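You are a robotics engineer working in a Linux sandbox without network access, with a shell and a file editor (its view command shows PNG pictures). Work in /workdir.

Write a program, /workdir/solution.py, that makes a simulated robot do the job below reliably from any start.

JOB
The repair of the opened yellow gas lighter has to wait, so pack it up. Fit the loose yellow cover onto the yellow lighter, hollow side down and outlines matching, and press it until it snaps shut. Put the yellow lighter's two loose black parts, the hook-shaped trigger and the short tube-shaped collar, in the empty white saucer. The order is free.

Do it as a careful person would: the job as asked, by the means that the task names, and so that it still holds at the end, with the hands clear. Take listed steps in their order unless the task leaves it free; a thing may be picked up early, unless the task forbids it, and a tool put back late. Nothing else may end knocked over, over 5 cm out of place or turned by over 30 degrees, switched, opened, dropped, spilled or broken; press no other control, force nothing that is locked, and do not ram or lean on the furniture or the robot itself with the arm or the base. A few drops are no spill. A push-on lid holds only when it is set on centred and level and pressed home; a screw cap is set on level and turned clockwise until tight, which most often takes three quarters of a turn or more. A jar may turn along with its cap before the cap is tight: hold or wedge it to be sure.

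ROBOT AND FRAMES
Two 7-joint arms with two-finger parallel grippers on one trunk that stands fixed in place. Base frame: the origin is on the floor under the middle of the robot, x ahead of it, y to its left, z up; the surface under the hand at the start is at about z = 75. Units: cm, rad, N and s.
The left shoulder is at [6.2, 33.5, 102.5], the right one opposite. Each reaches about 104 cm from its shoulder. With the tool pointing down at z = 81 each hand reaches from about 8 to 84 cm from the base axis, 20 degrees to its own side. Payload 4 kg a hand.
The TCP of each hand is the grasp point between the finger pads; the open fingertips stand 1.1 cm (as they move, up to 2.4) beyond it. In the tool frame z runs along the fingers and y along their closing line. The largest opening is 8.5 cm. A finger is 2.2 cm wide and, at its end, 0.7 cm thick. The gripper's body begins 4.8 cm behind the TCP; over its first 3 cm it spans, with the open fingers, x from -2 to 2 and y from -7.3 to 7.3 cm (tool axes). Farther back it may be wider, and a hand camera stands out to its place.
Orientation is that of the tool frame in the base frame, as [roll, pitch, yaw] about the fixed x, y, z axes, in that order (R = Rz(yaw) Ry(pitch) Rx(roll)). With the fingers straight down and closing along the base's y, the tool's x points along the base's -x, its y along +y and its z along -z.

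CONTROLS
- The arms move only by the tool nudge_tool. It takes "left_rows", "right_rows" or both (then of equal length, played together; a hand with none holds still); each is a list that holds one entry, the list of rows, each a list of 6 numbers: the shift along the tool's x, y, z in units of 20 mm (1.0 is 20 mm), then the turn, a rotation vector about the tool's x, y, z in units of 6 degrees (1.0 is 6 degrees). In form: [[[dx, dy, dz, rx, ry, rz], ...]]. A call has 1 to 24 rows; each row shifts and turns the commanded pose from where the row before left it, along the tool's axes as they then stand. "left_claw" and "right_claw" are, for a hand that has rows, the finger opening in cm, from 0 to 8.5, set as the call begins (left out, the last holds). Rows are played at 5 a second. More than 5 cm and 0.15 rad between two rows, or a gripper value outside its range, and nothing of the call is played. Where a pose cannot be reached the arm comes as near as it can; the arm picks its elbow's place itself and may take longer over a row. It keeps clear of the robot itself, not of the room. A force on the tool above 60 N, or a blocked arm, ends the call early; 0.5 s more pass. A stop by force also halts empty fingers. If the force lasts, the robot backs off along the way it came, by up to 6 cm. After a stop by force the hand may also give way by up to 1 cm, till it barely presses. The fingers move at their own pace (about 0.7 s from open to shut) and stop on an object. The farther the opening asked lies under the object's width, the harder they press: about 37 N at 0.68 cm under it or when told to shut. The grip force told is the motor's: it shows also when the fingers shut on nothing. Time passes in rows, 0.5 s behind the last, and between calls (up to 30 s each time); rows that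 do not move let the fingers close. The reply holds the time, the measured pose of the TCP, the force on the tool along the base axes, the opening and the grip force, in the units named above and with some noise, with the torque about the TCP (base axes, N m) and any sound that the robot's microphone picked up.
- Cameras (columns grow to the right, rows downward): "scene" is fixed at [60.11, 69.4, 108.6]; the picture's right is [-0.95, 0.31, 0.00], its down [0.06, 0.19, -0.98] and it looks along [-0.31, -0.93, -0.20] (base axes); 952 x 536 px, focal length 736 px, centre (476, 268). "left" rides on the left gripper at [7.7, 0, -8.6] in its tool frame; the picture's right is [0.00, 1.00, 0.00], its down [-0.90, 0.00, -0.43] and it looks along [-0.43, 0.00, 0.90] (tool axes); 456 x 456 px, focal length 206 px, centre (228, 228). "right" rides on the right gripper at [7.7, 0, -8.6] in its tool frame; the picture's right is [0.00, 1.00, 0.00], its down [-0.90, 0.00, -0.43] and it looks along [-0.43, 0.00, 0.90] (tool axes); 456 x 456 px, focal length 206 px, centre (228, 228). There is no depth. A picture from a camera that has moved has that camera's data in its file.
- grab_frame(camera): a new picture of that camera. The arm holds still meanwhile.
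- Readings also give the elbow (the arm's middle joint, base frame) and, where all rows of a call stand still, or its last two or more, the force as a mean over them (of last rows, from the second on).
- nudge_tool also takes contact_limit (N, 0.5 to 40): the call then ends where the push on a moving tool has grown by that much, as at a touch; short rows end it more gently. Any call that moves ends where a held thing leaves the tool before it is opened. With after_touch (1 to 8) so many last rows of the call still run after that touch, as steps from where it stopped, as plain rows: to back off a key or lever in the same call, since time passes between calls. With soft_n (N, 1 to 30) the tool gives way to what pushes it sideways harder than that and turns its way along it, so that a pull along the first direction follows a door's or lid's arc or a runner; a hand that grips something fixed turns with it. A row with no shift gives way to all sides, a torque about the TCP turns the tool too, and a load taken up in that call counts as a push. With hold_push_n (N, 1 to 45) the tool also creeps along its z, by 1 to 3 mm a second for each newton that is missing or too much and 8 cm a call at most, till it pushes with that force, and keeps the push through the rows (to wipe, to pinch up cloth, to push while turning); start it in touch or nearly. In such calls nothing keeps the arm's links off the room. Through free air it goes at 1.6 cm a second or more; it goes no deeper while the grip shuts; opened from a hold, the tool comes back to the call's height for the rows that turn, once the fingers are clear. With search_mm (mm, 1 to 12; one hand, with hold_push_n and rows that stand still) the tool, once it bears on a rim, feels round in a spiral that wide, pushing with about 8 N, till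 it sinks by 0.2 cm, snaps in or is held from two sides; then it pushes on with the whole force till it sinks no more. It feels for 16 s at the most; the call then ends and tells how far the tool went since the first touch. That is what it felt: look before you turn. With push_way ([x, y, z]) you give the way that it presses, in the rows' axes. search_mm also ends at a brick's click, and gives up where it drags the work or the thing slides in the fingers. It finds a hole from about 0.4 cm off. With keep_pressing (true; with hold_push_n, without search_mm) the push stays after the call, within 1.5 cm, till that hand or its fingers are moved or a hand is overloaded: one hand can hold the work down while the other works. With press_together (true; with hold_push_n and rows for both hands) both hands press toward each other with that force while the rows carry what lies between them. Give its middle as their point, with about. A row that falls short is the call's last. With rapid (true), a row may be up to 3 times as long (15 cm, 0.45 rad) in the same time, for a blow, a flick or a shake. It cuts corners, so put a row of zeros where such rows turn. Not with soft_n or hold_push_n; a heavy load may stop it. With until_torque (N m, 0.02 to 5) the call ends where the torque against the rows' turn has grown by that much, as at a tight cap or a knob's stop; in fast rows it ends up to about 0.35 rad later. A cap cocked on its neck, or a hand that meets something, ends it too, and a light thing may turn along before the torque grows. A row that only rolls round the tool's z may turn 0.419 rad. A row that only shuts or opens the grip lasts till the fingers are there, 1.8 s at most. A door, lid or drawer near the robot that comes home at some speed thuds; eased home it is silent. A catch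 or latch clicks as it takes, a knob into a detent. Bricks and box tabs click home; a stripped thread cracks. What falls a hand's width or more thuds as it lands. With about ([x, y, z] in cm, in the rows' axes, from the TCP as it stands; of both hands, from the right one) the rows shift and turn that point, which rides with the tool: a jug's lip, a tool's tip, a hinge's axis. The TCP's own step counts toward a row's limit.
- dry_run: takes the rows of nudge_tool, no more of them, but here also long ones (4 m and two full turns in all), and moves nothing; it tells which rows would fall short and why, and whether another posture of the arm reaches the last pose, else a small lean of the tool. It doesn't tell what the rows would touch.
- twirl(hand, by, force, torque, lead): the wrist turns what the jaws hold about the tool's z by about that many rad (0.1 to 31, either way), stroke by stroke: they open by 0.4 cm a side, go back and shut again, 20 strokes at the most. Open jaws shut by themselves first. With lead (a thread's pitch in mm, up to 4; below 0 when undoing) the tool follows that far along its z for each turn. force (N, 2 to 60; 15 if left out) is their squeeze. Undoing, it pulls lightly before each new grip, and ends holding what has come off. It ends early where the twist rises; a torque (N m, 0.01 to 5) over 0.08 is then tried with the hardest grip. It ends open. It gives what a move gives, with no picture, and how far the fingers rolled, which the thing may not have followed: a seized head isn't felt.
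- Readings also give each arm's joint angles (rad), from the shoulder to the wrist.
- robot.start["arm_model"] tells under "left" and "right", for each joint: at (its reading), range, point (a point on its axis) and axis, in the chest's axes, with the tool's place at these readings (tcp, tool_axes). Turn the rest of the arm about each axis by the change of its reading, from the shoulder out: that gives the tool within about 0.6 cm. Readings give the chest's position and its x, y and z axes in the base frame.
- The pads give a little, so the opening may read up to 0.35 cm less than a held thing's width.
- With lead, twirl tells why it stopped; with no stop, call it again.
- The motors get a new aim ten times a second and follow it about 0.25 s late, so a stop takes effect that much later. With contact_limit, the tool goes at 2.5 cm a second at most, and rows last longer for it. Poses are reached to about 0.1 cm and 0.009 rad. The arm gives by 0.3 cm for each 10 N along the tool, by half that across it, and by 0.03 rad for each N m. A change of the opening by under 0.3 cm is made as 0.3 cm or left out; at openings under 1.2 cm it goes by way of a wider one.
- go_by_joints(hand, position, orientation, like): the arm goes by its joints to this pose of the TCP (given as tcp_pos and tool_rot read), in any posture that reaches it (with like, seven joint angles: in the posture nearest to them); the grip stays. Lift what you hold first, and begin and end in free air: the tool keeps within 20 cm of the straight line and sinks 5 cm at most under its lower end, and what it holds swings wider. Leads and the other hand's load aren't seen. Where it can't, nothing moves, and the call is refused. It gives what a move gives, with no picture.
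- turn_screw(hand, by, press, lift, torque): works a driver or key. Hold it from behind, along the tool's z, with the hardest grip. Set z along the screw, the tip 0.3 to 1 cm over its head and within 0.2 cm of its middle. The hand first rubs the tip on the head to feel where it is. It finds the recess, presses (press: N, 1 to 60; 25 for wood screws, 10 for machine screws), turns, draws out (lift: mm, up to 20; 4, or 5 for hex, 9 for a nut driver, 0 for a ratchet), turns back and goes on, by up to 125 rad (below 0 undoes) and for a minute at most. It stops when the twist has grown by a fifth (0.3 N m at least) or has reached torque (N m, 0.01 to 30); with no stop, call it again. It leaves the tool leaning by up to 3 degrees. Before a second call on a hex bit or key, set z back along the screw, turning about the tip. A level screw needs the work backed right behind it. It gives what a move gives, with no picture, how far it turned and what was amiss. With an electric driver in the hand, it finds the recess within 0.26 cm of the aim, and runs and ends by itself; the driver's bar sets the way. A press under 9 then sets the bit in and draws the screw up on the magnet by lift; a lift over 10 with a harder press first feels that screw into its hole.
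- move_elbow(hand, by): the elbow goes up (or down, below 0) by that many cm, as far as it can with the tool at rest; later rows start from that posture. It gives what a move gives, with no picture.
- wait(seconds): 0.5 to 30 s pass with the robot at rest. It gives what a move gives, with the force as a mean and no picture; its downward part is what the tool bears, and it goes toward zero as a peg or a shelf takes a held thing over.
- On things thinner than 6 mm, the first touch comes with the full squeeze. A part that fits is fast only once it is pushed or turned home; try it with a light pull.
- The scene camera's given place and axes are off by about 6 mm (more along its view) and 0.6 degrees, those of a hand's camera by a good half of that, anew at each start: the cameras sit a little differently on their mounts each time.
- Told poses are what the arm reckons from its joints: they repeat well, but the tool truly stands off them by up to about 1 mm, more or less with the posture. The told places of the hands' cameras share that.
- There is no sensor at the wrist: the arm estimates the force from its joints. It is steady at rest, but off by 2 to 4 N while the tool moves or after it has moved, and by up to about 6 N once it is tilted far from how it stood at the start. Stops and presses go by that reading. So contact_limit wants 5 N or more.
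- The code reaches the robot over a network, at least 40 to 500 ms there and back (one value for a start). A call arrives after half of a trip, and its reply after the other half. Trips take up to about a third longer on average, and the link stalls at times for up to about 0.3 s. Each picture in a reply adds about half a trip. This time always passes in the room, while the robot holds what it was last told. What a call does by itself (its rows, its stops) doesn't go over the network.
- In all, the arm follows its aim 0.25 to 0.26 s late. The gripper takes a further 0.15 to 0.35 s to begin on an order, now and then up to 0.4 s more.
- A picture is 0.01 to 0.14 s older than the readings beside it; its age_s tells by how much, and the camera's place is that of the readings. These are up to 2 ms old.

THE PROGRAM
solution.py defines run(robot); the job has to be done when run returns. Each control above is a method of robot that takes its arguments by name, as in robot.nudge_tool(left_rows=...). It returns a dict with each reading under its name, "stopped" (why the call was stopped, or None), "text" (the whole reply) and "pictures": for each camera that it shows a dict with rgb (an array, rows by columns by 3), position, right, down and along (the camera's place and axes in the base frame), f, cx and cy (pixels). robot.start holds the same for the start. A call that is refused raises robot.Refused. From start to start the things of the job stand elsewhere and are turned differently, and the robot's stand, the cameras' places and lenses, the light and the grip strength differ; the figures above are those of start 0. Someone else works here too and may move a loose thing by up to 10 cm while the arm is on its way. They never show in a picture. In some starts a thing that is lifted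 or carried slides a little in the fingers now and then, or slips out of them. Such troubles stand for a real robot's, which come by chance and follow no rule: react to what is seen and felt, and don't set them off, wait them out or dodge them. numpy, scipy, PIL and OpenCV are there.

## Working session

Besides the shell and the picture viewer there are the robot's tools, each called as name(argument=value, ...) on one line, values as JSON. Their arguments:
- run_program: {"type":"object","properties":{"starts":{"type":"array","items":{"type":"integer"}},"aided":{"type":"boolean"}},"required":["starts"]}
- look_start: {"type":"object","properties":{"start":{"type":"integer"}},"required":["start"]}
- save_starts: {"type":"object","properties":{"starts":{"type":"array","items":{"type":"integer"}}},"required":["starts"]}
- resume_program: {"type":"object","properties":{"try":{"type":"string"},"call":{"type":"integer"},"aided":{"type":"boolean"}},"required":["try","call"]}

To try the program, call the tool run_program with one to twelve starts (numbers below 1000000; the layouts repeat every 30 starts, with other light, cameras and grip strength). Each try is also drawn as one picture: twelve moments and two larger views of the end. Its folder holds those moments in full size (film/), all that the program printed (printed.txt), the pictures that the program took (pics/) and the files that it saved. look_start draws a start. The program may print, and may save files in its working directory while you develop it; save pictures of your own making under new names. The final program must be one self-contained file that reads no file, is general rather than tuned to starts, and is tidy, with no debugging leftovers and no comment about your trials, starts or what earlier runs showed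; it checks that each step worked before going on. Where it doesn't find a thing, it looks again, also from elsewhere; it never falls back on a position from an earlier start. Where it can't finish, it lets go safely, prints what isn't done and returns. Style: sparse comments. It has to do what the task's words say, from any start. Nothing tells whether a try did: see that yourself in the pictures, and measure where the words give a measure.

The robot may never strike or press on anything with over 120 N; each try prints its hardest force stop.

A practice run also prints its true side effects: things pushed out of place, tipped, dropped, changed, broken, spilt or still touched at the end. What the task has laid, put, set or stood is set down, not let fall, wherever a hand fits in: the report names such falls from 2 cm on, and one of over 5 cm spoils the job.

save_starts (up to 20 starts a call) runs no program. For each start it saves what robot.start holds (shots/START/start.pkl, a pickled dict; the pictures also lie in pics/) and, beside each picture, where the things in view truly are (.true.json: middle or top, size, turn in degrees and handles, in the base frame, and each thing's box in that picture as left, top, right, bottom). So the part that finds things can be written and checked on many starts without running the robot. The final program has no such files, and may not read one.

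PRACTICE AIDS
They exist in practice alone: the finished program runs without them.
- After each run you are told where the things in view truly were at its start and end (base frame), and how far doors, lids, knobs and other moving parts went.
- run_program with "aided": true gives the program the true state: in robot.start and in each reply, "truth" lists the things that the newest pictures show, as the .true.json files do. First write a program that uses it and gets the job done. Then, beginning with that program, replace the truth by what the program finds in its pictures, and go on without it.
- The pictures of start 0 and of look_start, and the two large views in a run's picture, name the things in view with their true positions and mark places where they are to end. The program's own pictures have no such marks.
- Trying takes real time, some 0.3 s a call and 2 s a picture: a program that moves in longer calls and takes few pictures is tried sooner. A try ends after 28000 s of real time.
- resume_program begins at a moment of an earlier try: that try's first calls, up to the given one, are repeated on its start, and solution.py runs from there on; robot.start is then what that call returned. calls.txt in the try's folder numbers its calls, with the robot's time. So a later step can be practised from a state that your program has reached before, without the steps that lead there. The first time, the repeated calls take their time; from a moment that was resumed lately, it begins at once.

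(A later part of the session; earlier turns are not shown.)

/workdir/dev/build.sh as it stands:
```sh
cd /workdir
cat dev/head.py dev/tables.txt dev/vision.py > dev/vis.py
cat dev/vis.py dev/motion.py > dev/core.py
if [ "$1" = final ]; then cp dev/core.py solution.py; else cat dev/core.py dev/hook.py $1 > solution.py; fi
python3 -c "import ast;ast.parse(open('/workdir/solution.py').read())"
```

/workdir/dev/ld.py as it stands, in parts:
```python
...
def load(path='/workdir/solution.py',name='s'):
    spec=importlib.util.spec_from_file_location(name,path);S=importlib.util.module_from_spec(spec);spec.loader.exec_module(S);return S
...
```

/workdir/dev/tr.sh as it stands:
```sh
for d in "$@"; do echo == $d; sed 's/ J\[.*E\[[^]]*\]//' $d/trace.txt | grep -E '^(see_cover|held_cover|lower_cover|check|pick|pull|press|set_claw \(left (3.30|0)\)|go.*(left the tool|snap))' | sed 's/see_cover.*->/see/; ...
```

resume_program(try="036_start431", call=50, aided=true)

```text
start 431: the program ran to its end; ended at 151 s after 35 calls; force stops 0; side effects: none; picture: runs/048_start431/film.png
truly, at the start (base frame, cm): gas lighter middle [43.1, 10.5, 75.7], turned 0.0 degrees; lighter trigger middle [36.3, -3.8, 75.4], turned -167.0 degrees; parts saucer middle [42.0, -27.3, 76.0], turned 22.0 degrees; lighter collar middle [74.0, -1.6, 75.9], turned -174.0 degrees; lighter cover middle [42.5, 23.7, 75.5], turned -90.0 degrees; ignition wire middle [40.5, 10.8, 76.1]; gas hose middle [39.8, 10.5, 75.6]; yellow lighter igniter button middle [37.7, 11.1, 75.9], slid to -0.0 (shut 0.0, open 0.4); yellow lighter gas lever middle [36.6, 10.1, 76.1], slid to -0.0 (shut 0.0, open 0.4); yellow lighter flame lever middle [35.7, 8.8, 75.9], turned to 0.0 degrees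 (shut -14.0, open 14.0); tape roll middle [67.2, 34.5, 76.3], turned -70.0 degrees; tweezers middle [60.5, 47.6, 75.4], turned -8.0 degrees; small screwdriver middle [67.5, -0.7, 75.8], turned 51.0 degrees; tweezer arm middle [60.0, 48.1, 75.4], turned to -0.0 degrees (shut 0.0, open 4.0); nozzle insulator middle [63.7, 4.5, 75.4], turned -62.0 degrees; lace mat middle [70.0, 10.0, 75.0], its own corners [[57.6, 27.3, 75.0], [57.6, -7.4, 75.0], [82.4, -7.4, 75.0], [82.4, 27.3, 75.0]], 100% lying open
truly, at the end (base frame, cm): gas lighter middle [43.2, 8.9, 75.7], turned -9.0 degrees; lighter trigger middle [36.3, -3.8, 75.4], turned -167.0 degrees; parts saucer middle [42.0, -27.3, 76.0], turned 22.0 degrees; lighter collar middle [74.0, -1.6, 75.9], turned -174.0 degrees; lighter cover middle [37.7, 9.7, 76.4], turned -8.0 degrees; gas hose middle [39.9, 9.4, 75.6]; ignition wire middle [40.7, 9.6, 76.0]; nozzle insulator middle [63.7, 4.5, 75.4], turned -62.0 degrees; small screwdriver middle [67.5, -0.7, 75.8], turned 51.0 degrees; lace mat middle [70.0, 10.0, 75.0], its own corners [[57.6, 27.3, 75.0], [57.6, -7.4, 75.0], [82.4, -7.4, 75.0], [82.4, 27.3, 75.0]], 100% lying open; tape roll middle [67.2, 34.5, 76.3], turned -70.0 degrees; tweezers middle [60.5, 47.6, 75.4], turned -8.0 degrees
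truly, parts that move: yellow lighter igniter button slides from 0 (shut) to 4 (open) mm: -0 at the start, -0 to -0 on the way, -0 at the end; yellow lighter gas lever slides from 0 (shut) to 4 (open) mm: -0 at the start, -0 to -0 on the way, -0 at the end; yellow lighter flame lever turns from -14 (shut) to 14 (open) degrees: 0 at the start, 0 to 0 on the way, 0 at the end; tweezer arm turns from 0 (shut) to 4 (open) degrees: -0 at the start, -0 to -0 on the way, -0 at the end
True
```

resume_program(try="036_start431", call=98, aided=true)

```text
start 431: the program ran to its end; ended at 232 s after 23 calls; force stops 0; side effects: none; picture: runs/049_start431/film.png
truly, at the start (base frame, cm): gas lighter middle [43.1, 10.5, 75.7], turned 0.0 degrees; lighter trigger middle [36.3, -3.8, 75.4], turned -167.0 degrees; parts saucer middle [42.0, -27.3, 76.0], turned 22.0 degrees; lighter collar middle [74.0, -1.6, 75.9], turned -174.0 degrees; lighter cover middle [42.5, 23.7, 75.5], turned -90.0 degrees; ignition wire middle [40.5, 10.8, 76.1]; gas hose middle [39.8, 10.5, 75.6]; yellow lighter igniter button middle [37.7, 11.1, 75.9], slid to -0.0 (shut 0.0, open 0.4); yellow lighter gas lever middle [36.6, 10.1, 76.1], slid to -0.0 (shut 0.0, open 0.4); yellow lighter flame lever middle [35.7, 8.8, 75.9], turned to 0.0 degrees (shut -14.0, open 14.0); tape roll middle [67.2, 34.5, 76.3], turned -70.0 degrees; tweezers middle [60.5, 47.6, 75.4], turned -8.0 degrees; small screwdriver middle [67.5, -0.7, 75.8], turned 51.0 degrees; tweezer arm middle [60.0, 48.1, 75.4], turned to -0.0 degrees (shut 0.0, open 4.0); nozzle insulator middle [63.7, 4.5, 75.4], turned -62.0 degrees; lace mat middle [70.0, 10.0, 75.0], its own corners [[57.6, 27.3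, 75.0], [57.6, -7.4, 75.0], [82.4, -7.4, 75.0], [82.4, 27.3, 75.0]], 100% lying open
truly, at the end (base frame, cm): gas lighter middle [43.0, 7.2, 75.7], turned -11.0 degrees; lighter trigger middle [36.3, -3.8, 75.4], turned -167.0 degrees; parts saucer middle [42.0, -27.3, 76.0], turned 22.0 degrees; lighter collar middle [74.0, -1.6, 75.9], turned -174.0 degrees; lighter cover middle [37.5, 8.2, 76.4], turned -11.0 degrees; gas hose middle [39.7, 7.8, 75.6]; ignition wire middle [40.5, 8.0, 76.0]; nozzle insulator middle [63.7, 4.5, 75.4], turned -62.0 degrees; small screwdriver middle [67.5, -0.7, 75.8], turned 51.0 degrees; lace mat middle [70.0, 10.0, 75.0], its own corners [[57.6, 27.3, 75.0], [57.6, -7.4, 75.0], [82.4, -7.4, 75.0], [82.4, 27.3, 75.0]], 100% lying open; tape roll middle [67.2, 34.5, 76.3], turned -70.0 degrees
truly, parts that move: yellow lighter igniter button slides from 0 (shut) to 4 (open) mm: -0 at the start, -0 to -0 on the way, -0 at the end; yellow lighter gas lever slides from 0 (shut) to 4 (open) mm: -0 at the start, -0 to -0 on the way, -0 at the end; yellow lighter flame lever turns from -14 (shut) to 14 (open) degrees: 0 at the start, 0 to 0 on the way, 0 at the end; tweezer arm turns from 0 (shut) to 4 (open) degrees: -0 at the start, -0 to -0 on the way, -0 at the end
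True
```

```bash
cd /workdir && N=10 sh dev/tr.sh runs/047_* runs/048_* runs/049_*
```

```text
== runs/047_start431
see <36.76 10.50 76.15 y0.5 l-22.4,-1.4> 
set_claw (left 3.30)  -> None t126 z77.89 o4.20 g25 F[1.2, -0.7, 2.9]   lig[43.1, 8.3, 75.8]/-9.0/0 cov[36.7, 10.6, 76.3]/0.0/17
pick ()  -> True 
held_cover ( #1)  -> <-0.47 -0.04 -2.00 y-0.0 l-0.2,2.1> 
held_cover ( #2)  -> <-0.47 -0.02 -2.01 y0.1 l-0.1,2.3> 
lower_cover ( <-0.47 -0.00 -2.01 y0.1 l-0.1,2.3>)  -> True 
go (left <37.83 9.23 76.68 y-9.8 l0.0,-2.2>) {'step': '0.10', 'contact_limit': '22'} -> False t143 z77.97 o4.20 g31 F[0.0, 0.4, 1.0] the force on the tool changed by snap
check ()  -> True 
== runs/048_start431
see <36.64 11.56 76.03 y2.8 l-23.8,-2.9> 
set_claw (left 3.30)  -> None t108 z77.86 o4.20 g25 F[1.0, 0.5, 2.5]   lig[43.2, 8.9, 75.7]/-8.0/0 cov[36.6, 11.6, 76.2]/3.0/22
pick ()  -> True 
see <33.32 17.83 74.97 y-9.1 l-0.3,-0.4> 
see <33.30 17.83 74.98 y-9.1 l-0.1,-0.5> 
set_claw (left 3.30)  -> None t128 z77.24 o4.20 g24 F[0.9, 0.0, 1.6]   lig[43.2, 8.9, 75.7]/-8.0/0 cov[33.4, 17.8, 75.5]/-9.0/0
pick ()  -> True 
held_cover ( #3)  -> <-0.37 0.04 -2.32 y-3.3 l0.1,-0.5> 
held_cover ( #4)  -> <-0.38 0.03 -2.35 y-3.3 l0.1,-0.5> 
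lower_cover ( <-0.38 0.03 -2.35 y-3.3 l0.1,-0.5>)  -> True 
== runs/049_start431
see <36.73 9.49 75.94 y-0.6 l-19.8,0.9> 
set_claw (left 3.30)  -> None t210 z77.83 o4.20 g25 F[-0.2, -0.7, 3.1]   lig[43.0, 7.2, 75.7]/-11.0/0 cov[36.7, 9.6, 76.2]/-1.0/18
pick ()  -> True 
held_cover ( #1)  -> <-0.43 -0.06 -2.10 y-0.1 l-0.1,2.0> 
held_cover ( #2)  -> <-0.42 -0.00 -2.07 y0.0 l-0.1,1.7> 
lower_cover ( <-0.42 -0.00 -2.07 y0.0 l-0.1,1.7>)  -> True 
go (left <37.85 8.32 76.78 y-10.6 l-0.3,-1.6>) {'step': '0.10', 'contact_limit': '22'} -> False t226 z77.98 o4.20 g26 F[0.0, 0.3, 1.5] the force on the tool changed by sn
check ()  -> True 
```

```bash
cd /workdir && sh dev/build.sh final && cp solution.py dev/final_v4.py && diff dev/final_v3.py solution.py; awk 'length>120' solution.py; python3 -m pyflakes solution.py 2>&1 | head
```

```text
399a400
> GRIP_LEAN = 0.26
429c430
<         self.camera_rise = 0.0
---
>         self.camera_shift = self.camera_rise = 0.0
553c554
<         view.position += self.camera_rise * self.aim[:3, 2]
---
>         view.position += self.aim[:3, :3] @ (0, self.camera_shift, self.camera_rise)
631a633,637
>     @property
>     def steep(self):
>         """The cover leans from the table up onto the lighter, which leaves both its edges free."""
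>         return tilt(self.cover) > 0.27
> 
652c658
<         blocked = self.clearance(self.cover @ self.grip, COVER_WIDTH, COVER_OPENING) < -0.3
---
>         blocked = not self.steep and self.clearance(self.cover @ self.grip, COVER_WIDTH, COVER_OPENING) < -0.3
715a722,729
>     def grip_pose(self):
>         if not self.steep:
>             return self.cover @ self.grip
>         # Leaning as far as the cover does, the lower finger would meet the table above the cover's edge.
>         yaw, lean = angles(self.cover)
>         hand = pose(*self.cover[:3, 3], yaw, GRIP_LEAN * lean / tilt(self.cover)) @ self.grip
>         return raised(hand, TABLE - fingertips(hand, COVER_WIDTH)[:, 2].min())
> 
717,718c731,732
<         arm, goal = self.arm, self.cover @ self.grip
<         depth = 1.2 if self.cover[2, 3] == TABLE else 0.1
---
>         arm, goal = self.arm, self.grip_pose()
>         depth = 1.2 if self.cover[2, 3] == TABLE or self.steep else 0.1
720c734
<         travel = tip_reach(COVER_WIDTH) - tip_reach(COVER_OPENING)
---
>         travel = tip_reach(COVER_WIDTH) - tip_reach(COVER_OPENING) - 0.7 * tilt(goal)
738c752
<             hand = levelled(self.cover @ bar, (self.cover @ bar)[2, 3]) @ pinch
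---
>             hand = levelled(self.cover @ bar @ pose(z=SHELL_DEPTH / 2), (self.cover @ bar)[2, 3]) @ pinch
750c764,765
<         if arm.go(at_height(arm.aim, CARRY), step=1) and arm.go(at_height(self.home @ grip, CARRY), step=3):
---
>         lifted = arm.opening > width - 0.5 and arm.go(at_height(arm.aim, CARRY), step=1)
>         if lifted and arm.go(at_height(self.home @ grip, CARRY), step=3):
782a798,804
>     def centre_camera(self, view, held):
>         """The fingers centre the cover, which tells how far the camera sits to one side."""
>         shift = -(held @ self.grip)[1, 3]
>         self.arm.camera_shift += shift
>         view.position += shift * self.arm.aim[:3, 1]
>         return pose(y=shift) @ held
> 
795a818
>                 held = self.centre_camera(view, held)
810c833
<         if not (arm.go(raised(seat, 1.1), step=1.5) and arm.holds()):
---
>         if not (arm.go(at_height(seat, CARRY), step=2) and arm.go(raised(seat, 1.1)) and arm.holds()):
python3.13: No module named pyflakes
```

run_program(starts=[440,441,442,443,444,445,446,447,448,449])

```text
start 440: the program ran to its end; ended at 204 s after 105 calls; force stops 0; side effects: none; picture: runs/050_start440/film.png
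truly, at the start (base frame, cm): gas lighter middle [42.4, 9.4, 75.7], turned -5.0 degrees; lighter trigger middle [47.0, -6.8, 75.4], turned -90.0 degrees; parts saucer middle [45.3, -24.8, 76.0], turned -81.0 degrees; lighter collar middle [74.0, -1.6, 75.9], turned -174.0 degrees; tape roll middle [67.2, 34.5, 76.3], turned -70.0 degrees; lighter cover middle [42.5, 23.7, 75.5], turned -90.0 degrees; tweezers middle [60.5, 47.6, 75.4], turned -8.0 degrees; tweezer arm middle [60.0, 48.1, 75.4], turned to -0.0 degrees (shut 0.0, open 4.0); tape tile middle [73.5, 42.5, 75.1], turned -82.0 degrees; ignition wire middle [39.8, 9.9, 76.1]; lace mat middle [70.0, 10.0, 75.0], its own corners [[57.6, 27.3, 75.0], [57.6, -7.3, 75.0], [82.4, -7.3, 75.0], [82.4, 27.3, 75.0]], 100% lying open; gas hose middle [39.0, 9.6, 75.6]; yellow lighter igniter button middle [37.0, 10.5, 75.9], slid to -0.0 (shut 0.0, open 0.4); pliers middle [59.8, 56.3, 75.8], turned -22.0 degrees; yellow lighter gas lever middle [35.8, 9.5, 76.1], slid to -0.0 (shut 0.0, open 0.4); yellow lighter flame lever middle [34.8, 8.3, 75.9], turned to 0.0 degrees (shut -14.0, open 14.0)
truly, at the end (base frame, cm): gas lighter middle [42.4, 9.3, 75.7], turned -5.0 degrees; lighter trigger middle [45.7, -25.8, 76.0], turned -89.0 degrees; parts saucer middle [45.3, -24.8, 76.0], turned -81.0 degrees; lighter collar middle [44.9, -22.9, 76.3], turned -168.0 degrees; tweezers middle [60.5, 47.6, 75.4], turned -8.0 degrees; pliers middle [59.8, 56.3, 75.8], turned -22.0 degrees; tweezer arm middle [60.0, 48.1, 75.4], turned to -0.0 degrees (shut 0.0, open 4.0)
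truly, parts that move: tweezer arm turns from 0 (shut) to 4 (open) degrees: -0 at the start, -0 to -0 on the way, -0 at the end; yellow lighter igniter button slides from 0 (shut) to 4 (open) mm: -0 at the start, -0 to -0 on the way, -0 at the end; yellow lighter gas lever slides from 0 (shut) to 4 (open) mm: -0 at the start, -0 to -0 on the way, -0 at the end; yellow lighter flame lever turns from -14 (shut) to 14 (open) degrees: 0 at the start, 0 to 0 on the way, 0 at the end

start 441: the program ran to its end; ended at 253 s after 139 calls; force stops 0; side effects: none; picture: runs/050_start441/film.png
truly, at the start (base frame, cm): gas lighter middle [42.5, 2.9, 75.7], turned 20.0 degrees; lighter trigger middle [44.5, -8.9, 75.4], turned -31.0 degrees; parts saucer middle [42.4, -41.2, 76.0], turned 51.0 degrees; lighter collar middle [74.0, -6.6, 75.9], turned -174.0 degrees; ignition wire middle [39.9, 2.3, 76.1]; gas hose middle [39.3, 1.7, 75.6]; yellow lighter gas lever middle [36.5, 0.3, 76.1], slid to -0.0 (shut 0.0, open 0.4); lighter cover middle [42.5, 18.7, 75.5], turned -90.0 degrees; yellow lighter flame lever middle [36.0, -1.3, 75.9], turned to 0.0 degrees (shut -14.0, open 14.0); nozzle insulator middle [63.7, -0.5, 75.4], turned -62.0 degrees; small screwdriver middle [67.5, -5.7, 75.8], turned 51.0 degrees; lace mat middle [70.0, 5.0, 75.0], its own corners [[57.6, 22.3, 75.0], [57.6, -12.4, 75.0], [82.4, -12.4, 75.0], [82.4, 22.3, 75.0]], 100% lying open; tape roll middle [67.2, 29.5, 76.3], turned -70.0 degrees; can cap middle [80.0, -48.0, 91.1], turned 110.0 degrees; candle snuffer middle [58.6, -56.7, 76.6], turned -78.0 degrees; butane can middle [80.0, -48.0, 82.8], turned 110.0 degrees
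truly, at the end (base frame, cm): gas lighter middle [42.4, 2.8, 75.7], turned 20.0 degrees; lighter trigger middle [42.0, -43.4, 76.0], turned -110.0 degrees; parts saucer middle [42.3, -41.5, 76.0], turned 52.0 degrees; lighter collar middle [42.1, -40.2, 76.4], turned 170.0 degrees; pliers middle [59.8, 51.2, 75.8], turned -22.0 degrees; tweezers middle [60.5, 42.6, 75.4], turned -8.0 degrees; candle snuffer middle [58.6, -56.7, 76.6], turned -78.0 degrees; tweezer arm middle [60.0, 43.1, 75.4], turned to -0.0 degrees (shut 0.0, open 4.0)
truly, parts that move: yellow lighter gas lever slides from 0 (shut) to 4 (open) mm: -0 at the start, -0 to -0 on the way, -0 at the end; yellow lighter flame lever turns from -14 (shut) to 14 (open) degrees: 0 at the start, 0 to 0 on the way, 0 at the end; tweezer arm turns from 0 (shut) to 4 (open) degrees: -0 at the start, -0 to -0 on the way, -0 at the end; yellow lighter igniter button slides from 0 (shut) to 4 (open) mm: -0 at the start, -0 to -0 on the way, -0 at the end

start 442: the program ran to its end; ended at 359 s after 199 calls; force stops 0; side effects: none; picture: runs/050_start442/film.png
truly, at the start (base frame, cm): gas lighter middle [46.3, 7.6, 75.7], turned 178.0 degrees; lighter trigger middle [51.4, -0.2, 75.4], turned 53.0 degrees; parts saucer middle [44.0, -19.6, 76.0], turned -73.0 degrees; lighter collar middle [79.0, -1.6, 75.9], turned -174.0 degrees; lighter cover middle [47.5, 23.7, 75.5], turned -90.0 degrees; ignition wire middle [48.9, 7.2, 76.1]; gas hose middle [49.6, 7.5, 75.7]; yellow lighter gas lever middle [52.8, 7.7, 76.1], slid to -0.0 (shut 0.0, open 0.4); yellow lighter igniter button middle [51.6, 6.7, 75.9], slid to -0.0 (shut 0.0, open 0.4); yellow lighter flame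 lever middle [53.8, 9.0, 75.9], turned to 0.0 degrees (shut -14.0, open 14.0); small screwdriver middle [72.5, -0.7, 75.8], turned 51.0 degrees; nozzle insulator middle [68.7, 4.5, 75.4], turned -62.0 degrees
truly, at the end (base frame, cm): gas lighter middle [46.8, 16.9, 75.7], turned -95.0 degrees; lighter trigger middle [44.2, -21.1, 76.0], turned 100.0 degrees; parts saucer middle [44.0, -19.7, 76.0], turned -73.0 degrees; lighter collar middle [42.6, -18.6, 76.3], turned -160.0 degrees; lighter cover middle [47.2, 22.5, 76.5], turned -94.0 degrees; candle snuffer middle [63.6, -51.7, 76.6], turned -78.0 degrees; ignition wire middle [47.3, 19.5, 76.1]
truly, parts that move: yellow lighter gas lever slides from 0 (shut) to 4 (open) mm: -0 at the start, -0 to -0 on the way, -0 at the end; yellow lighter igniter button slides from 0 (shut) to 4 (open) mm: -0 at the start, -0 to -0 on the way, -0 at the end; yellow lighter flame lever turns from -14 (shut) to 14 (open) degrees: 0 at the start, 0 to 0 on the way, 0 at the end; tweezer arm turns from 0 (shut) to 4 (open) degrees: -0 at the start, -0 to -0 on the way, -0 at the end
Not done: the cover isn't snapped onto the lighter.

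start 443: the program ran to its end; ended at 251 s after 145 calls; force stops 0; side effects: none; picture: runs/050_start443/film.png
truly, at the start (base frame, cm): gas lighter middle [43.1, 10.5, 75.7], turned 0.0 degrees; lighter trigger middle [39.9, 2.7, 75.4], turned -112.0 degrees; parts saucer middle [42.4, -24.9, 76.0], turned 36.0 degrees; lighter collar middle [74.0, -1.6, 75.9], turned -174.0 degrees; lighter cover middle [42.5, 23.7, 75.5], turned -90.0 degrees; small screwdriver middle [67.5, -0.7, 75.8], turned 51.0 degrees; ignition wire middle [40.5, 10.8, 76.1]; yellow lighter gas lever middle [36.6, 10.1, 76.1], slid to -0.0 (shut 0.0, open 0.4); tape roll middle [67.2, 34.5, 76.3], turned -70.0 degrees; nozzle insulator middle [63.7, 4.5, 75.4], turned -62.0 degrees; yellow lighter flame lever middle [35.7, 8.8, 75.9], turned to 0.0 degrees (shut -14.0, open 14.0); can cap middle [80.0, -43.0, 91.1], turned 110.0 degrees; tweezers middle [60.5, 47.6, 75.4], turned -8.0 degrees; tweezer arm middle [60.0, 48.1, 75.4], turned to -0.0 degrees (shut 0.0, open 4.0); candle snuffer middle [58.6, -51.7, 76.6], turned -78.0 degrees; butane can middle [80.0, -43.0, 82.8], turned 110.0 degrees
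truly, at the end (base frame, cm): gas lighter middle [43.1, 10.5, 75.7], turned 1.0 degrees; lighter trigger middle [42.6, -26.8, 76.0], turned -89.0 degrees; parts saucer middle [42.4, -25.1, 76.0], turned 36.0 degrees; lighter collar middle [42.2, -24.0, 76.4], turned -168.0 degrees; candle snuffer middle [58.6, -51.7, 76.6], turned -78.0 degrees; tweezers middle [60.5, 47.6, 75.4], turned -8.0 degrees; pliers middle [59.8, 56.2, 75.8], turned -22.0 degrees; tweezer arm middle [60.0, 48.1, 75.4], turned to -0.0 degrees (shut 0.0, open 4.0)
truly, parts that move: yellow lighter gas lever slides from 0 (shut) to 4 (open) mm: -0 at the start, -0 to -0 on the way, -0 at the end; yellow lighter flame lever turns from -14 (shut) to 14 (open) degrees: 0 at the start, 0 to 0 on the way, 0 at the end; tweezer arm turns from 0 (shut) to 4 (open) degrees: -0 at the start, -0 to -0 on the way, -0 at the end; yellow lighter igniter button slides from 0 (shut) to 4 (open) mm: -0 at the start, -0 to -0 on the way, -0 at the end

start 444: the program ran to its end; ended at 203 s after 118 calls; force stops 0; side effects: none; picture: runs/050_start444/film.png
truly, at the start (base frame, cm): gas lighter middle [48.1, 5.5, 75.7], turned 0.0 degrees; lighter trigger middle [54.2, -1.0, 75.4], turned -114.0 degrees; parts saucer middle [51.5, -35.3, 76.0], turned 48.0 degrees; lighter collar middle [79.0, -6.6, 75.9], turned -174.0 degrees; lighter cover middle [47.5, 18.7, 75.5], turned -90.0 degrees; ignition wire middle [45.5, 5.8, 76.1]; yellow lighter igniter button middle [42.7, 6.1, 75.9], slid to -0.0 (shut 0.0, open 0.4); gas hose middle [44.8, 5.5, 75.6]; yellow lighter gas lever middle [41.6, 5.1, 76.1], slid to -0.0 (shut 0.0, open 0.4); yellow lighter flame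 lever middle [40.7, 3.8, 75.9], turned to 0.0 degrees (shut -14.0, open 14.0); tape roll middle [72.2, 29.5, 76.3], turned -70.0 degrees; small screwdriver middle [72.5, -5.7, 75.8], turned 51.0 degrees; tweezers middle [65.5, 42.6, 75.4], turned -8.0 degrees; nozzle insulator middle [68.7, -0.5, 75.4], turned -62.0 degrees; tweezer arm middle [65.0, 43.1, 75.4], turned to -0.0 degrees (shut 0.0, open 4.0); lace mat middle [75.0, 5.0, 75.0], its own corners [[62.6, 22.3, 75.0], [62.6, -12.3, 75.0], [87.4, -12.3, 75.0], [87.4, 22.3, 75.0]], 100% lying open
truly, at the end (base frame, cm): gas lighter middle [48.1, 5.4, 75.7], turned 0.0 degrees; lighter trigger middle [51.5, -36.9, 76.0], turned -104.0 degrees; parts saucer middle [51.5, -35.4, 76.0], turned 48.0 degrees; lighter collar middle [50.9, -33.7, 76.4], turned 177.0 degrees; candle snuffer middle [63.6, -56.6, 76.6], turned -78.0 degrees
truly, parts that move: yellow lighter igniter button slides from 0 (shut) to 4 (open) mm: -0 at the start, -0 to -0 on the way, -0 at the end; yellow lighter gas lever slides from 0 (shut) to 4 (open) mm: -0 at the start, -0 to -0 on the way, -0 at the end; yellow lighter flame lever turns from -14 (shut) to 14 (open) degrees: 0 at the start, 0 to 0 on the way, 0 at the end; tweezer arm turns from 0 (shut) to 4 (open) degrees: -0 at the start, -0 to -0 on the way, -0 at the end

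start 445: the program ran to its end; ended at 194 s after 104 calls; force stops 0; side effects: none; picture: runs/050_start445/film.png
truly, at the start (base frame, cm): gas lighter middle [48.1, 5.5, 75.7], turned 0.0 degrees; lighter trigger middle [53.9, -2.4, 75.4], turned -43.0 degrees; parts saucer middle [43.6, -30.7, 76.0], turned 138.0 degrees; lighter collar middle [79.0, -6.6, 75.9], turned -174.0 degrees; lighter cover middle [47.5, 18.7, 75.5], turned -90.0 degrees; ignition wire middle [45.5, 5.8, 76.1]; gas hose middle [44.8, 5.5, 75.6]; yellow lighter igniter button middle [42.7, 6.1, 75.9], slid to -0.0 (shut 0.0, open 0.4); yellow lighter gas lever middle [41.6, 5.1, 76.1], slid to -0.0 (shut 0.0, open 0.4); yellow lighter flame lever middle [40.7, 3.8, 75.9], turned to 0.0 degrees (shut -14.0, open 14.0); nozzle insulator middle [68.7, -0.5, 75.4], turned -62.0 degrees; tape roll middle [72.2, 29.5, 76.3], turned -70.0 degrees; lace mat middle [75.0, 5.0, 75.0], its own corners [[62.6, 22.3, 75.0], [62.6, -12.4, 75.0], [87.4, -12.4, 75.0], [87.4, 22.3, 75.0]], 100% lying open; small screwdriver middle [72.5, -5.7, 75.8], turned 51.0 degrees; tweezers middle [65.5, 42.6, 75.4], turned -8.0 degrees; tweezer arm middle [65.0, 43.1, 75.4], turned to -0.0 degrees (shut 0.0, open 4.0)
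truly, at the end (base frame, cm): gas lighter middle [48.1, 5.4, 75.7], turned 0.0 degrees; lighter trigger middle [44.1, -31.9, 76.0], turned -97.0 degrees; parts saucer middle [43.6, -30.7, 76.0], turned 138.0 degrees; lighter collar middle [43.1, -28.2, 76.4], turned -175.0 degrees; pliers middle [64.8, 51.2, 75.8], turned -22.0 degrees; tweezers middle [65.5, 42.6, 75.4], turned -8.0 degrees; tweezer arm middle [65.0, 43.1, 75.4], turned to -0.0 degrees (shut 0.0, open 4.0)
truly, parts that move: yellow lighter igniter button slides from 0 (shut) to 4 (open) mm: -0 at the start, -0 to -0 on the way, -0 at the end; yellow lighter gas lever slides from 0 (shut) to 4 (open) mm: -0 at the start, -0 to -0 on the way, -0 at the end; yellow lighter flame lever turns from -14 (shut) to 14 (open) degrees: 0 at the start, 0 to 0 on the way, 0 at the end; tweezer arm turns from 0 (shut) to 4 (open) degrees: -0 at the start, -0 to -0 on the way, -0 at the end

start 446: the program ran to its end; ended at 241 s after 138 calls; force stops 0; side effects: none; picture: runs/050_start446/film.png
truly, at the start (base frame, cm): gas lighter middle [41.0, 13.4, 75.7], turned 13.0 degrees; lighter trigger middle [36.0, -2.7, 75.4], turned -160.0 degrees; parts saucer middle [45.6, -26.2, 76.0], turned -71.0 degrees; lighter collar middle [74.0, 3.4, 75.9], turned -174.0 degrees; lighter cover middle [42.5, 28.7, 75.5], turned -90.0 degrees; ignition wire middle [38.4, 13.1, 76.1]; gas hose middle [37.7, 12.6, 75.6]; yellow lighter igniter button middle [35.6, 12.8, 75.9], slid to -0.0 (shut 0.0, open 0.4); yellow lighter gas lever middle [34.7, 11.5, 76.1], slid to -0.0 (shut 0.0, open 0.4); yellow lighter flame lever middle [34.2, 10.0, 75.9], turned to 0.0 degrees (shut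 -14.0, open 14.0); nozzle insulator middle [63.7, 9.5, 75.4], turned -62.0 degrees; tape roll middle [67.2, 39.5, 76.3], turned -70.0 degrees; lace mat middle [70.0, 15.0, 75.0], its own corners [[57.6, 32.3, 75.0], [57.6, -2.4, 75.0], [82.4, -2.4, 75.0], [82.4, 32.3, 75.0]], 100% lying open; small screwdriver middle [67.5, 4.3, 75.8], turned 51.0 degrees; tweezers middle [60.5, 52.6, 75.4], turned -8.0 degrees; can cap middle [80.0, -38.0, 91.1], turned 110.0 degrees
truly, at the end (base frame, cm): gas lighter middle [41.1, 13.3, 75.7], turned 13.0 degrees; lighter trigger middle [45.1, -28.1, 76.0], turned 91.0 degrees; parts saucer middle [45.5, -26.5, 76.0], turned -70.0 degrees; lighter collar middle [43.8, -25.3, 76.3], turned -168.0 degrees; candle snuffer middle [58.6, -46.7, 76.6], turned -78.0 degrees; tweezers middle [60.5, 52.6, 75.4], turned -8.0 degrees; ignition wire middle [38.5, 13.0, 76.1]; spray bottle trigger middle [74.7, -60.1, 97.5], turned to -0.0 degrees (shut 0.0, open 20.0); sponge middle [68.0, -51.0, 76.6]; tape roll middle [67.2, 39.5, 76.3], turned -70.0 degrees; lighter cover middle [35.6, 12.0, 76.4], turned 13.0 degrees
truly, parts that move: yellow lighter igniter button slides from 0 (shut) to 4 (open) mm: -0 at the start, -0 to -0 on the way, -0 at the end; yellow lighter gas lever slides from 0 (shut) to 4 (open) mm: -0 at the start, -0 to -0 on the way, -0 at the end; yellow lighter flame lever turns from -14 (shut) to 14 (open) degrees: 0 at the start, 0 to 0 on the way, 0 at the end; spray bottle trigger turns from 0 (shut) to 20 (open) degrees: -0 at the start, -0 to -0 on the way, -0 at the end; tweezer arm turns from 0 (shut) to 4 (open) degrees: -0 at the start, -0 to -0 on the way, -0 at the end

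start 447: the program ran to its end; ended at 221 s after 135 calls; force stops 0; side effects: none; picture: runs/050_start447/film.png
truly, at the start (base frame, cm): gas lighter middle [40.2, 7.3, 75.7], turned 34.0 degrees; lighter trigger middle [48.8, 25.0, 75.4], turned 147.0 degrees; parts saucer middle [48.9, -19.8, 76.0], turned -74.0 degrees; lighter collar middle [74.0, 3.4, 75.9], turned -174.0 degrees; lighter cover middle [42.5, 28.7, 75.5], turned -90.0 degrees; tape roll middle [67.2, 39.5, 76.3], turned -70.0 degrees; yellow lighter flame lever middle [35.0, 1.7, 75.9], turned to 0.0 degrees (shut -14.0, open 14.0); yellow lighter gas lever middle [35.0, 3.3, 76.1], slid to -0.0 (shut 0.0, open 0.4); ignition wire middle [37.9, 6.0, 76.1]; gas hose middle [37.5, 5.3, 75.6]; yellow lighter igniter button middle [35.4, 4.8, 75.9], slid to -0.0 (shut 0.0, open 0.4); tweezers middle [60.5, 52.6, 75.4], turned -8.0 degrees; tweezer arm middle [60.0, 53.1, 75.4], turned to -0.0 degrees (shut 0.0, open 4.0); small screwdriver middle [67.5, 4.3, 75.8], turned 51.0 degrees; nozzle insulator middle [63.7, 9.5, 75.4], turned -62.0 degrees; lace mat middle [70.0, 15.0, 75.0], its own corners [[57.6, 32.3, 75.0], [57.6, -2.4, 75.0], [82.4, -2.4, 75.0], [82.4, 32.3, 75.0]], 100% lying open
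truly, at the end (base frame, cm): gas lighter middle [40.3, 7.1, 75.7], turned 34.0 degrees; lighter trigger middle [48.7, -21.1, 76.0], turned 98.0 degrees; parts saucer middle [48.9, -19.8, 76.0], turned -74.0 degrees; lighter collar middle [47.8, -18.4, 76.3], turned -162.0 degrees; candle snuffer middle [58.6, -46.7, 76.6], turned -78.0 degrees; tweezers middle [60.5, 52.6, 75.4], turned -8.0 degrees; sponge middle [68.0, -51.0, 76.6]; tape roll middle [67.2, 39.5, 76.3], turned -70.0 degrees
truly, parts that move: yellow lighter flame lever turns from -14 (shut) to 14 (open) degrees: 0 at the start, 0 to 0 on the way, 0 at the end; yellow lighter gas lever slides from 0 (shut) to 4 (open) mm: -0 at the start, -0 to -0 on the way, -0 at the end; yellow lighter igniter button slides from 0 (shut) to 4 (open) mm: -0 at the start, -0 to -0 on the way, -0 at the end; tweezer arm turns from 0 (shut) to 4 (open) degrees: -0 at the start, -0 to -0 on the way, -0 at the end

start 448: the program ran to its end; ended at 197 s after 103 calls; force stops 0; side effects: none; picture: runs/050_start448/film.png
truly, at the start (base frame, cm): gas lighter middle [43.1, 5.5, 75.7], turned 0.0 degrees; lighter trigger middle [45.3, -3.4, 75.4], turned 88.0 degrees; parts saucer middle [36.9, -33.1, 76.0], turned 20.0 degrees; lighter collar middle [74.0, -6.6, 75.9], turned -174.0 degrees; lighter cover middle [42.5, 18.7, 75.5], turned -90.0 degrees; ignition wire middle [40.5, 5.8, 76.1]; spare screw middle [66.5, 21.4, 75.2], turned -133.0 degrees; gas hose middle [39.8, 5.5, 75.6]; tape roll middle [67.2, 29.5, 76.3], turned -70.0 degrees; yellow lighter gas lever middle [36.6, 5.1, 76.1], slid to -0.0 (shut 0.0, open 0.4); yellow lighter flame lever middle [35.7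, 3.8, 75.9], turned to 0.0 degrees (shut -14.0, open 14.0); nozzle insulator middle [63.7, -0.5, 75.4], turned -62.0 degrees; lace mat middle [70.0, 5.0, 75.0], its own corners [[57.6, 22.3, 75.0], [57.6, -12.4, 75.0], [82.4, -12.4, 75.0], [82.4, 22.3, 75.0]], 100% lying open; tweezers middle [60.5, 42.6, 75.4], turned -8.0 degrees; tweezer arm middle [60.0, 43.1, 75.4], turned to -0.0 degrees (shut 0.0, open 4.0); small screwdriver middle [67.5, -5.7, 75.8], turned 51.0 degrees
truly, at the end (base frame, cm): gas lighter middle [43.2, 5.4, 75.7], turned 0.0 degrees; lighter trigger middle [36.0, -34.9, 76.0], turned 81.0 degrees; parts saucer middle [36.8, -33.4, 76.0], turned 20.0 degrees; lighter collar middle [36.0, -32.1, 76.3], turned -172.0 degrees; tweezers middle [60.5, 42.6, 75.4], turned -8.0 degrees; candle snuffer middle [58.6, -56.7, 76.6], turned -78.0 degrees
truly, parts that move: yellow lighter gas lever slides from 0 (shut) to 4 (open) mm: -0 at the start, -0 to -0 on the way, -0 at the end; yellow lighter flame lever turns from -14 (shut) to 14 (open) degrees: 0 at the start, 0 to 0 on the way, 0 at the end; tweezer arm turns from 0 (shut) to 4 (open) degrees: -0 at the start, -0 to -0 on the way, -0 at the end; yellow lighter igniter button slides from 0 (shut) to 4 (open) mm: -0 at the start, -0 to -0 on the way, -0 at the end

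start 449: the program ran to its end; ended at 188 s after 103 calls; force stops 0; side effects: none; picture: runs/050_start449/film.png
truly, at the start (base frame, cm): gas lighter middle [38.1, 5.5, 75.7], turned 0.0 degrees; lighter trigger middle [35.6, -3.6, 75.4], turned 140.0 degrees; parts saucer middle [33.5, -17.3, 76.0], turned -173.0 degrees; lighter collar middle [69.0, -6.6, 75.9], turned -174.0 degrees; lighter cover middle [37.5, 18.7, 75.5], turned -90.0 degrees; tape roll middle [62.2, 29.5, 76.3], turned -70.0 degrees; ignition wire middle [35.5, 5.8, 76.1]; gas hose middle [34.8, 5.5, 75.6]; lace mat middle [65.0, 5.0, 75.0], its own corners [[52.6, 22.3, 75.0], [52.6, -12.4, 75.0], [77.4, -12.4, 75.0], [77.4, 22.3, 75.0]], 100% lying open; small screwdriver middle [62.5, -5.7, 75.8], turned 51.0 degrees; yellow lighter igniter button middle [32.7, 6.1, 75.9], slid to -0.0 (shut 0.0, open 0.4); nozzle insulator middle [58.7, -0.5, 75.4], turned -62.0 degrees; tweezers middle [55.5, 42.6, 75.4], turned -8.0 degrees; tweezer arm middle [55.0, 43.1, 75.4], turned to -0.0 degrees (shut 0.0, open 4.0); yellow lighter gas lever middle [31.6, 5.1, 76.1], slid to -0.0 (shut 0.0, open 0.4); tape tile middle [68.5, 37.5, 75.1], turned -82.0 degrees
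truly, at the end (base frame, cm): gas lighter middle [38.2, 5.5, 75.7], turned 0.0 degrees; lighter trigger middle [34.3, -18.6, 76.0], turned 110.0 degrees; parts saucer middle [33.5, -17.4, 76.0], turned -173.0 degrees; lighter collar middle [33.0, -15.5, 76.4], turned -150.0 degrees; pliers middle [54.8, 51.2, 75.8], turned -22.0 degrees; tweezers middle [55.5, 42.6, 75.4], turned -8.0 degrees; candle snuffer middle [53.6, -56.7, 76.6], turned -78.0 degrees; tweezer arm middle [55.0, 43.1, 75.4], turned to -0.0 degrees (shut 0.0, open 4.0); tape roll middle [62.2, 29.5, 76.3], turned -70.0 degrees
truly, parts that move: yellow lighter igniter button slides from 0 (shut) to 4 (open) mm: -0 at the start, -0 to -0 on the way, -0 at the end; tweezer arm turns from 0 (shut) to 4 (open) degrees: -0 at the start, -0 to -0 on the way, -0 at the end; yellow lighter gas lever slides from 0 (shut) to 4 (open) mm: -0 at the start, -0 to -0 on the way, -0 at the end; yellow lighter flame lever turns from -14 (shut) to 14 (open) degrees: 0 at the start, 0 to 0 on the way, 0 at the end
```

```bash
cd /workdir && cat dev/strip.py; cat runs/050_start442/calls.txt | awk '{printf "%s:%s%s ", $1,$2,substr($4,1,1)}' | head -c 2200; python3 dev/strip.py runs/050_start442
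```

```text
import sys,glob,json,cv2,numpy as np
rows=[]
for d in sys.argv[1:]:
    ps=[p for p in sorted(glob.glob(f'/workdir/runs/{d}/pics/*.png')) if not p.split('/')[-1].startswith('000')]
    ts=[]
    for p in ps:
        j=json.load(open(p[:-3]+'json'))
        if j['position'][2]>102: continue
        t=cv2.resize(cv2.imread(p)[20:380,48:408],(150,150),interpolation=cv2.INTER_AREA); cv2.putText(t,d.split('start')[1]+':'+p.split('/')[-1][:5],(2,12),0,0.42,(0,0,255),1); ts.append(t)
    while len(ts)%11: ts.append(0*ts[0])
    rows+=[np.hstack(ts[i:i+11]) for i in range(0,len(ts),11)]
cv2.imwrite('/workdir/dev/v.png',np.vstack(rows))
1:1.4n 2:6.9n 3:7.8n 4:13.4n 5:14.4n 6:14.6g 7:16.1n 8:16.3g 9:17.4n 10:20.3n 11:23.2n 12:23.4g 13:24.9n 14:25.1g 15:27.1n 16:27.4g 17:28.8n 18:29.1g 19:34.2n 20:37.8n 21:40.8n 22:41.0g 23:47.7n 24:47.9g 25:53.0n 26:53.3g 27:55.4n 28:60.0n 29:60.9n 30:63.1n 31:64.7n 32:68.0n 33:68.3g 34:71.2n 35:72.1n 36:74.3n 37:75.2n 38:77.0n 39:77.3g 40:79.1n 41:79.4g 42:81.4n 43:85.6n 44:86.6n 45:88.9n 46:90.3n 47:91.6n 48:91.9g 49:94.6n 50:95.5n 51:95.8g 52:97.0n 53:98.9n 54:100.0n 55:101.5n 56:101.8g 57:103.1n 58:106.5n 59:109.5n 60:111.7n 61:112.8n 62:114.2n 63:114.5g 64:116.7n 65:121.0n 66:121.9n 67:124.3n 68:125.9n 69:129.0n 70:129.3g 71:132.0n 72:132.3g 73:134.2n 74:137.5n 75:142.0n 76:144.3n 77:145.7n 78:148.2n 79:148.4g 80:149.9n 81:150.1g 82:151.2n 83:153.1n 84:157.8g 85:160.4n 86:160.7g 87:161.9n 88:162.2g 89:164.1n 90:164.3g 91:165.7n 92:166.0g 93:171.2n 94:175.3n 95:179.0n 96:179.3g 97:181.3n 98:181.5g 99:182.6n 100:185.2n 101:187.1n 102:187.3g 103:188.7n 104:189.0g 105:190.9n 106:191.1g 107:192.4n 108:192.7g 109:196.3n 110:199.5n 111:202.8n 112:203.0g 113:205.0n 114:205.3g 115:206.4n 116:208.5n 117:210.8n 118:211.1g 119:212.7n 120:212.9g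 121:215.0n 122:215.3g 123:216.6n 124:216.8g 125:220.6n 126:224.3n 127:227.3n 128:227.6g 129:229.6n 130:229.8g 131:230.9n 132:232.9n 133:236.2n 134:236.5g 135:238.0n 136:238.2g 137:240.1n 138:240.4g 139:241.7n 140:242.0g 141:245.7n 142:246.0g 143:255.7n 144:255.9g 145:259.0n 146:259.2g 147:261.5n 148:262.6n 149:267.1n 150:268.0n 151:270.4n 152:271.9n 153:274.5n 154:274.7g 155:277.2n 156:281.3n 157:283.5n 158:284.6n 159:286.5n 160:286.7g 161:288.2n 162:291.3n 163:295.0n 164:295.3g 165:297.3n 166:297.5g 167:298.6n 168:301.3n 169:303.9n 170:304.2g 171:305.8n 172:306.1g 173:308.1n 174:308.4g 175:309.6n 176:309.9g 177:316.1n 178:316.4g 179:318.5n 180:318.8g 181:321.3n 182:322.3n 183:326.4n 184:327.5n 185:329.7n 186:331.4n 187:335.9n 188:336.1g 189:338.6n 190:342.3n 191:344.4n 192:345.5n 193:347.4n 194:347.6g 195:348.7n 196:349.7n 197:350.7n 198:353.8n 199:358.4g Traceback (most recent call last):
  File "/workdir/dev/strip.py", line 12, in <module>
    cv2.imwrite('/workdir/dev/v.png',np.vstack(rows))
                                     ~~~~~~~~~^^^^^^
    return _nx.concatenate(arrs, 0, dtype=dtype, casting=casting)
           ~~~~~~~~~~~~~~~^^^^^^^^^^^^^^^^^^^^^^^^^^^^^^^^^^^^^^^
ValueError: need at least one array to concatenate
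```

View /workdir/dev/v.png

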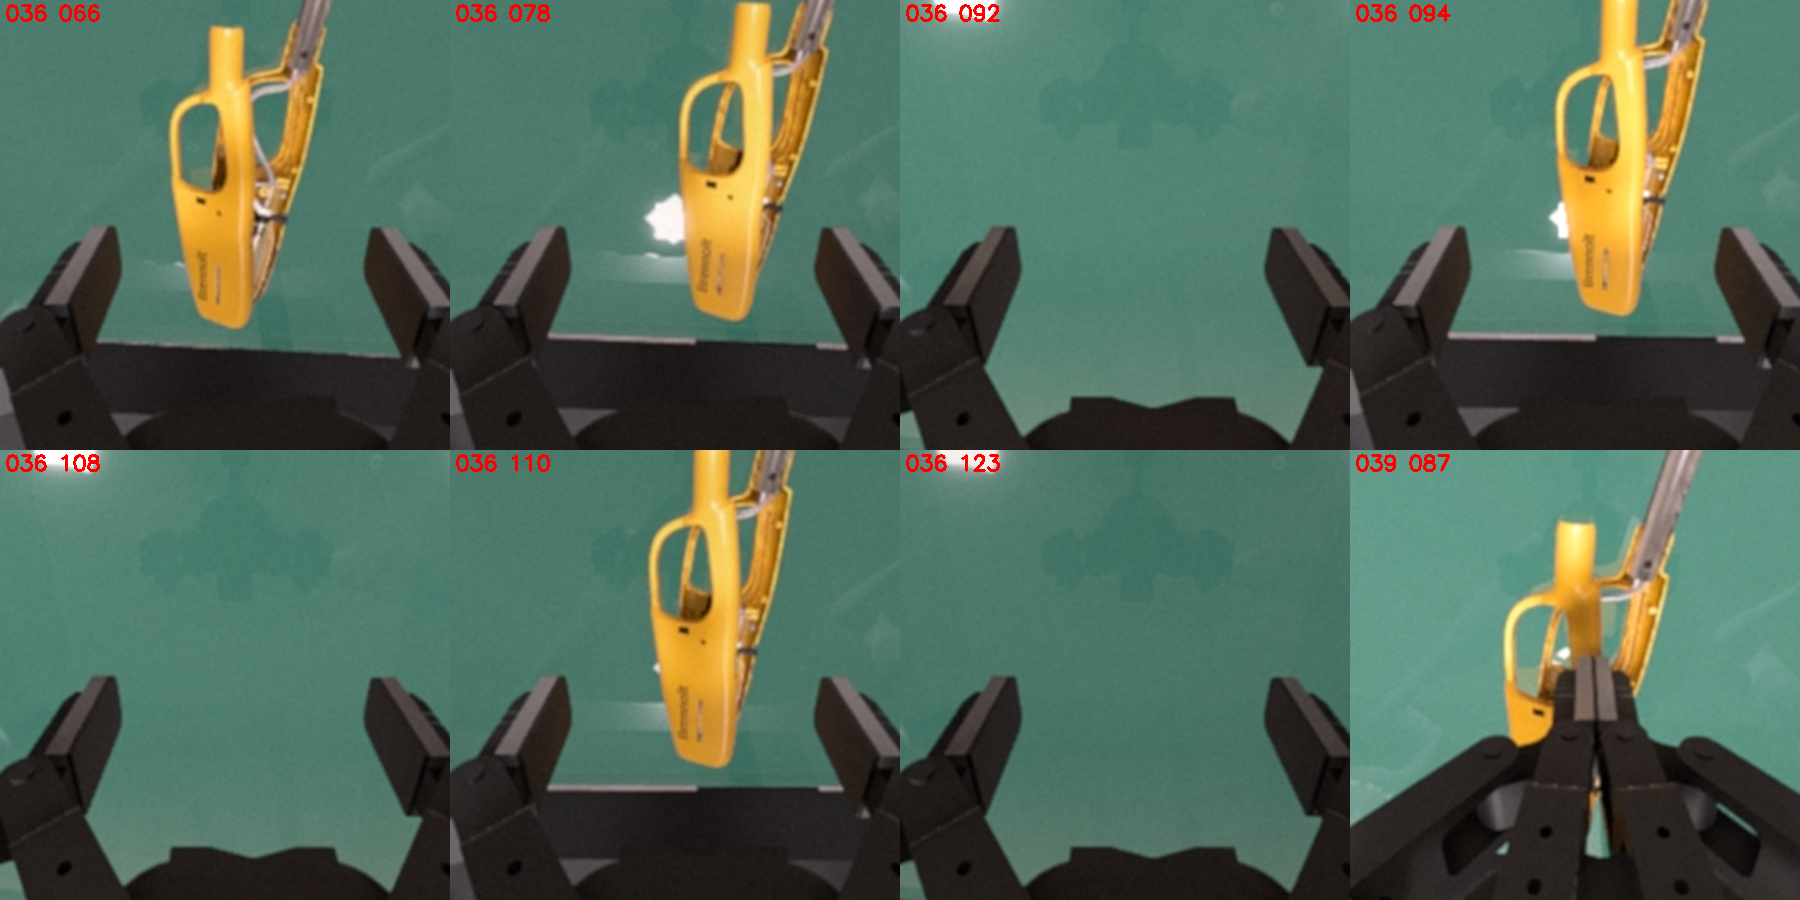

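```bash
cd /workdir && python3 - <<'EOF'
import cv2,numpy as np,glob,json
ps=[p for p in sorted(glob.glob('runs/050_start442/pics/*.png')) if not p.split('/')[-1].startswith('000') and json.load(open(p[:-3]+'json'))['position'][2]<102][:15]
ims=[]
for p in ps:
    j=json.load(open(p[:-3]+'json'))
    im=cv2.resize(cv2.imread(p)[70:400,63:393],(330,330),interpolation=cv2.INTER_CUBIC)
    cv2.putText(im,p.split('/')[-1][:5]+' %.1f %.1f %.1f'%tuple(j['position']),(5,16),0,0.5,(0,0,255),1); ims.append(im)
cv2.imwrite('dev/v.png',np.vstack([np.hstack(ims[i:i+5]) for i in (0,5,10)]))
EOF
```

```text
(no output)
```

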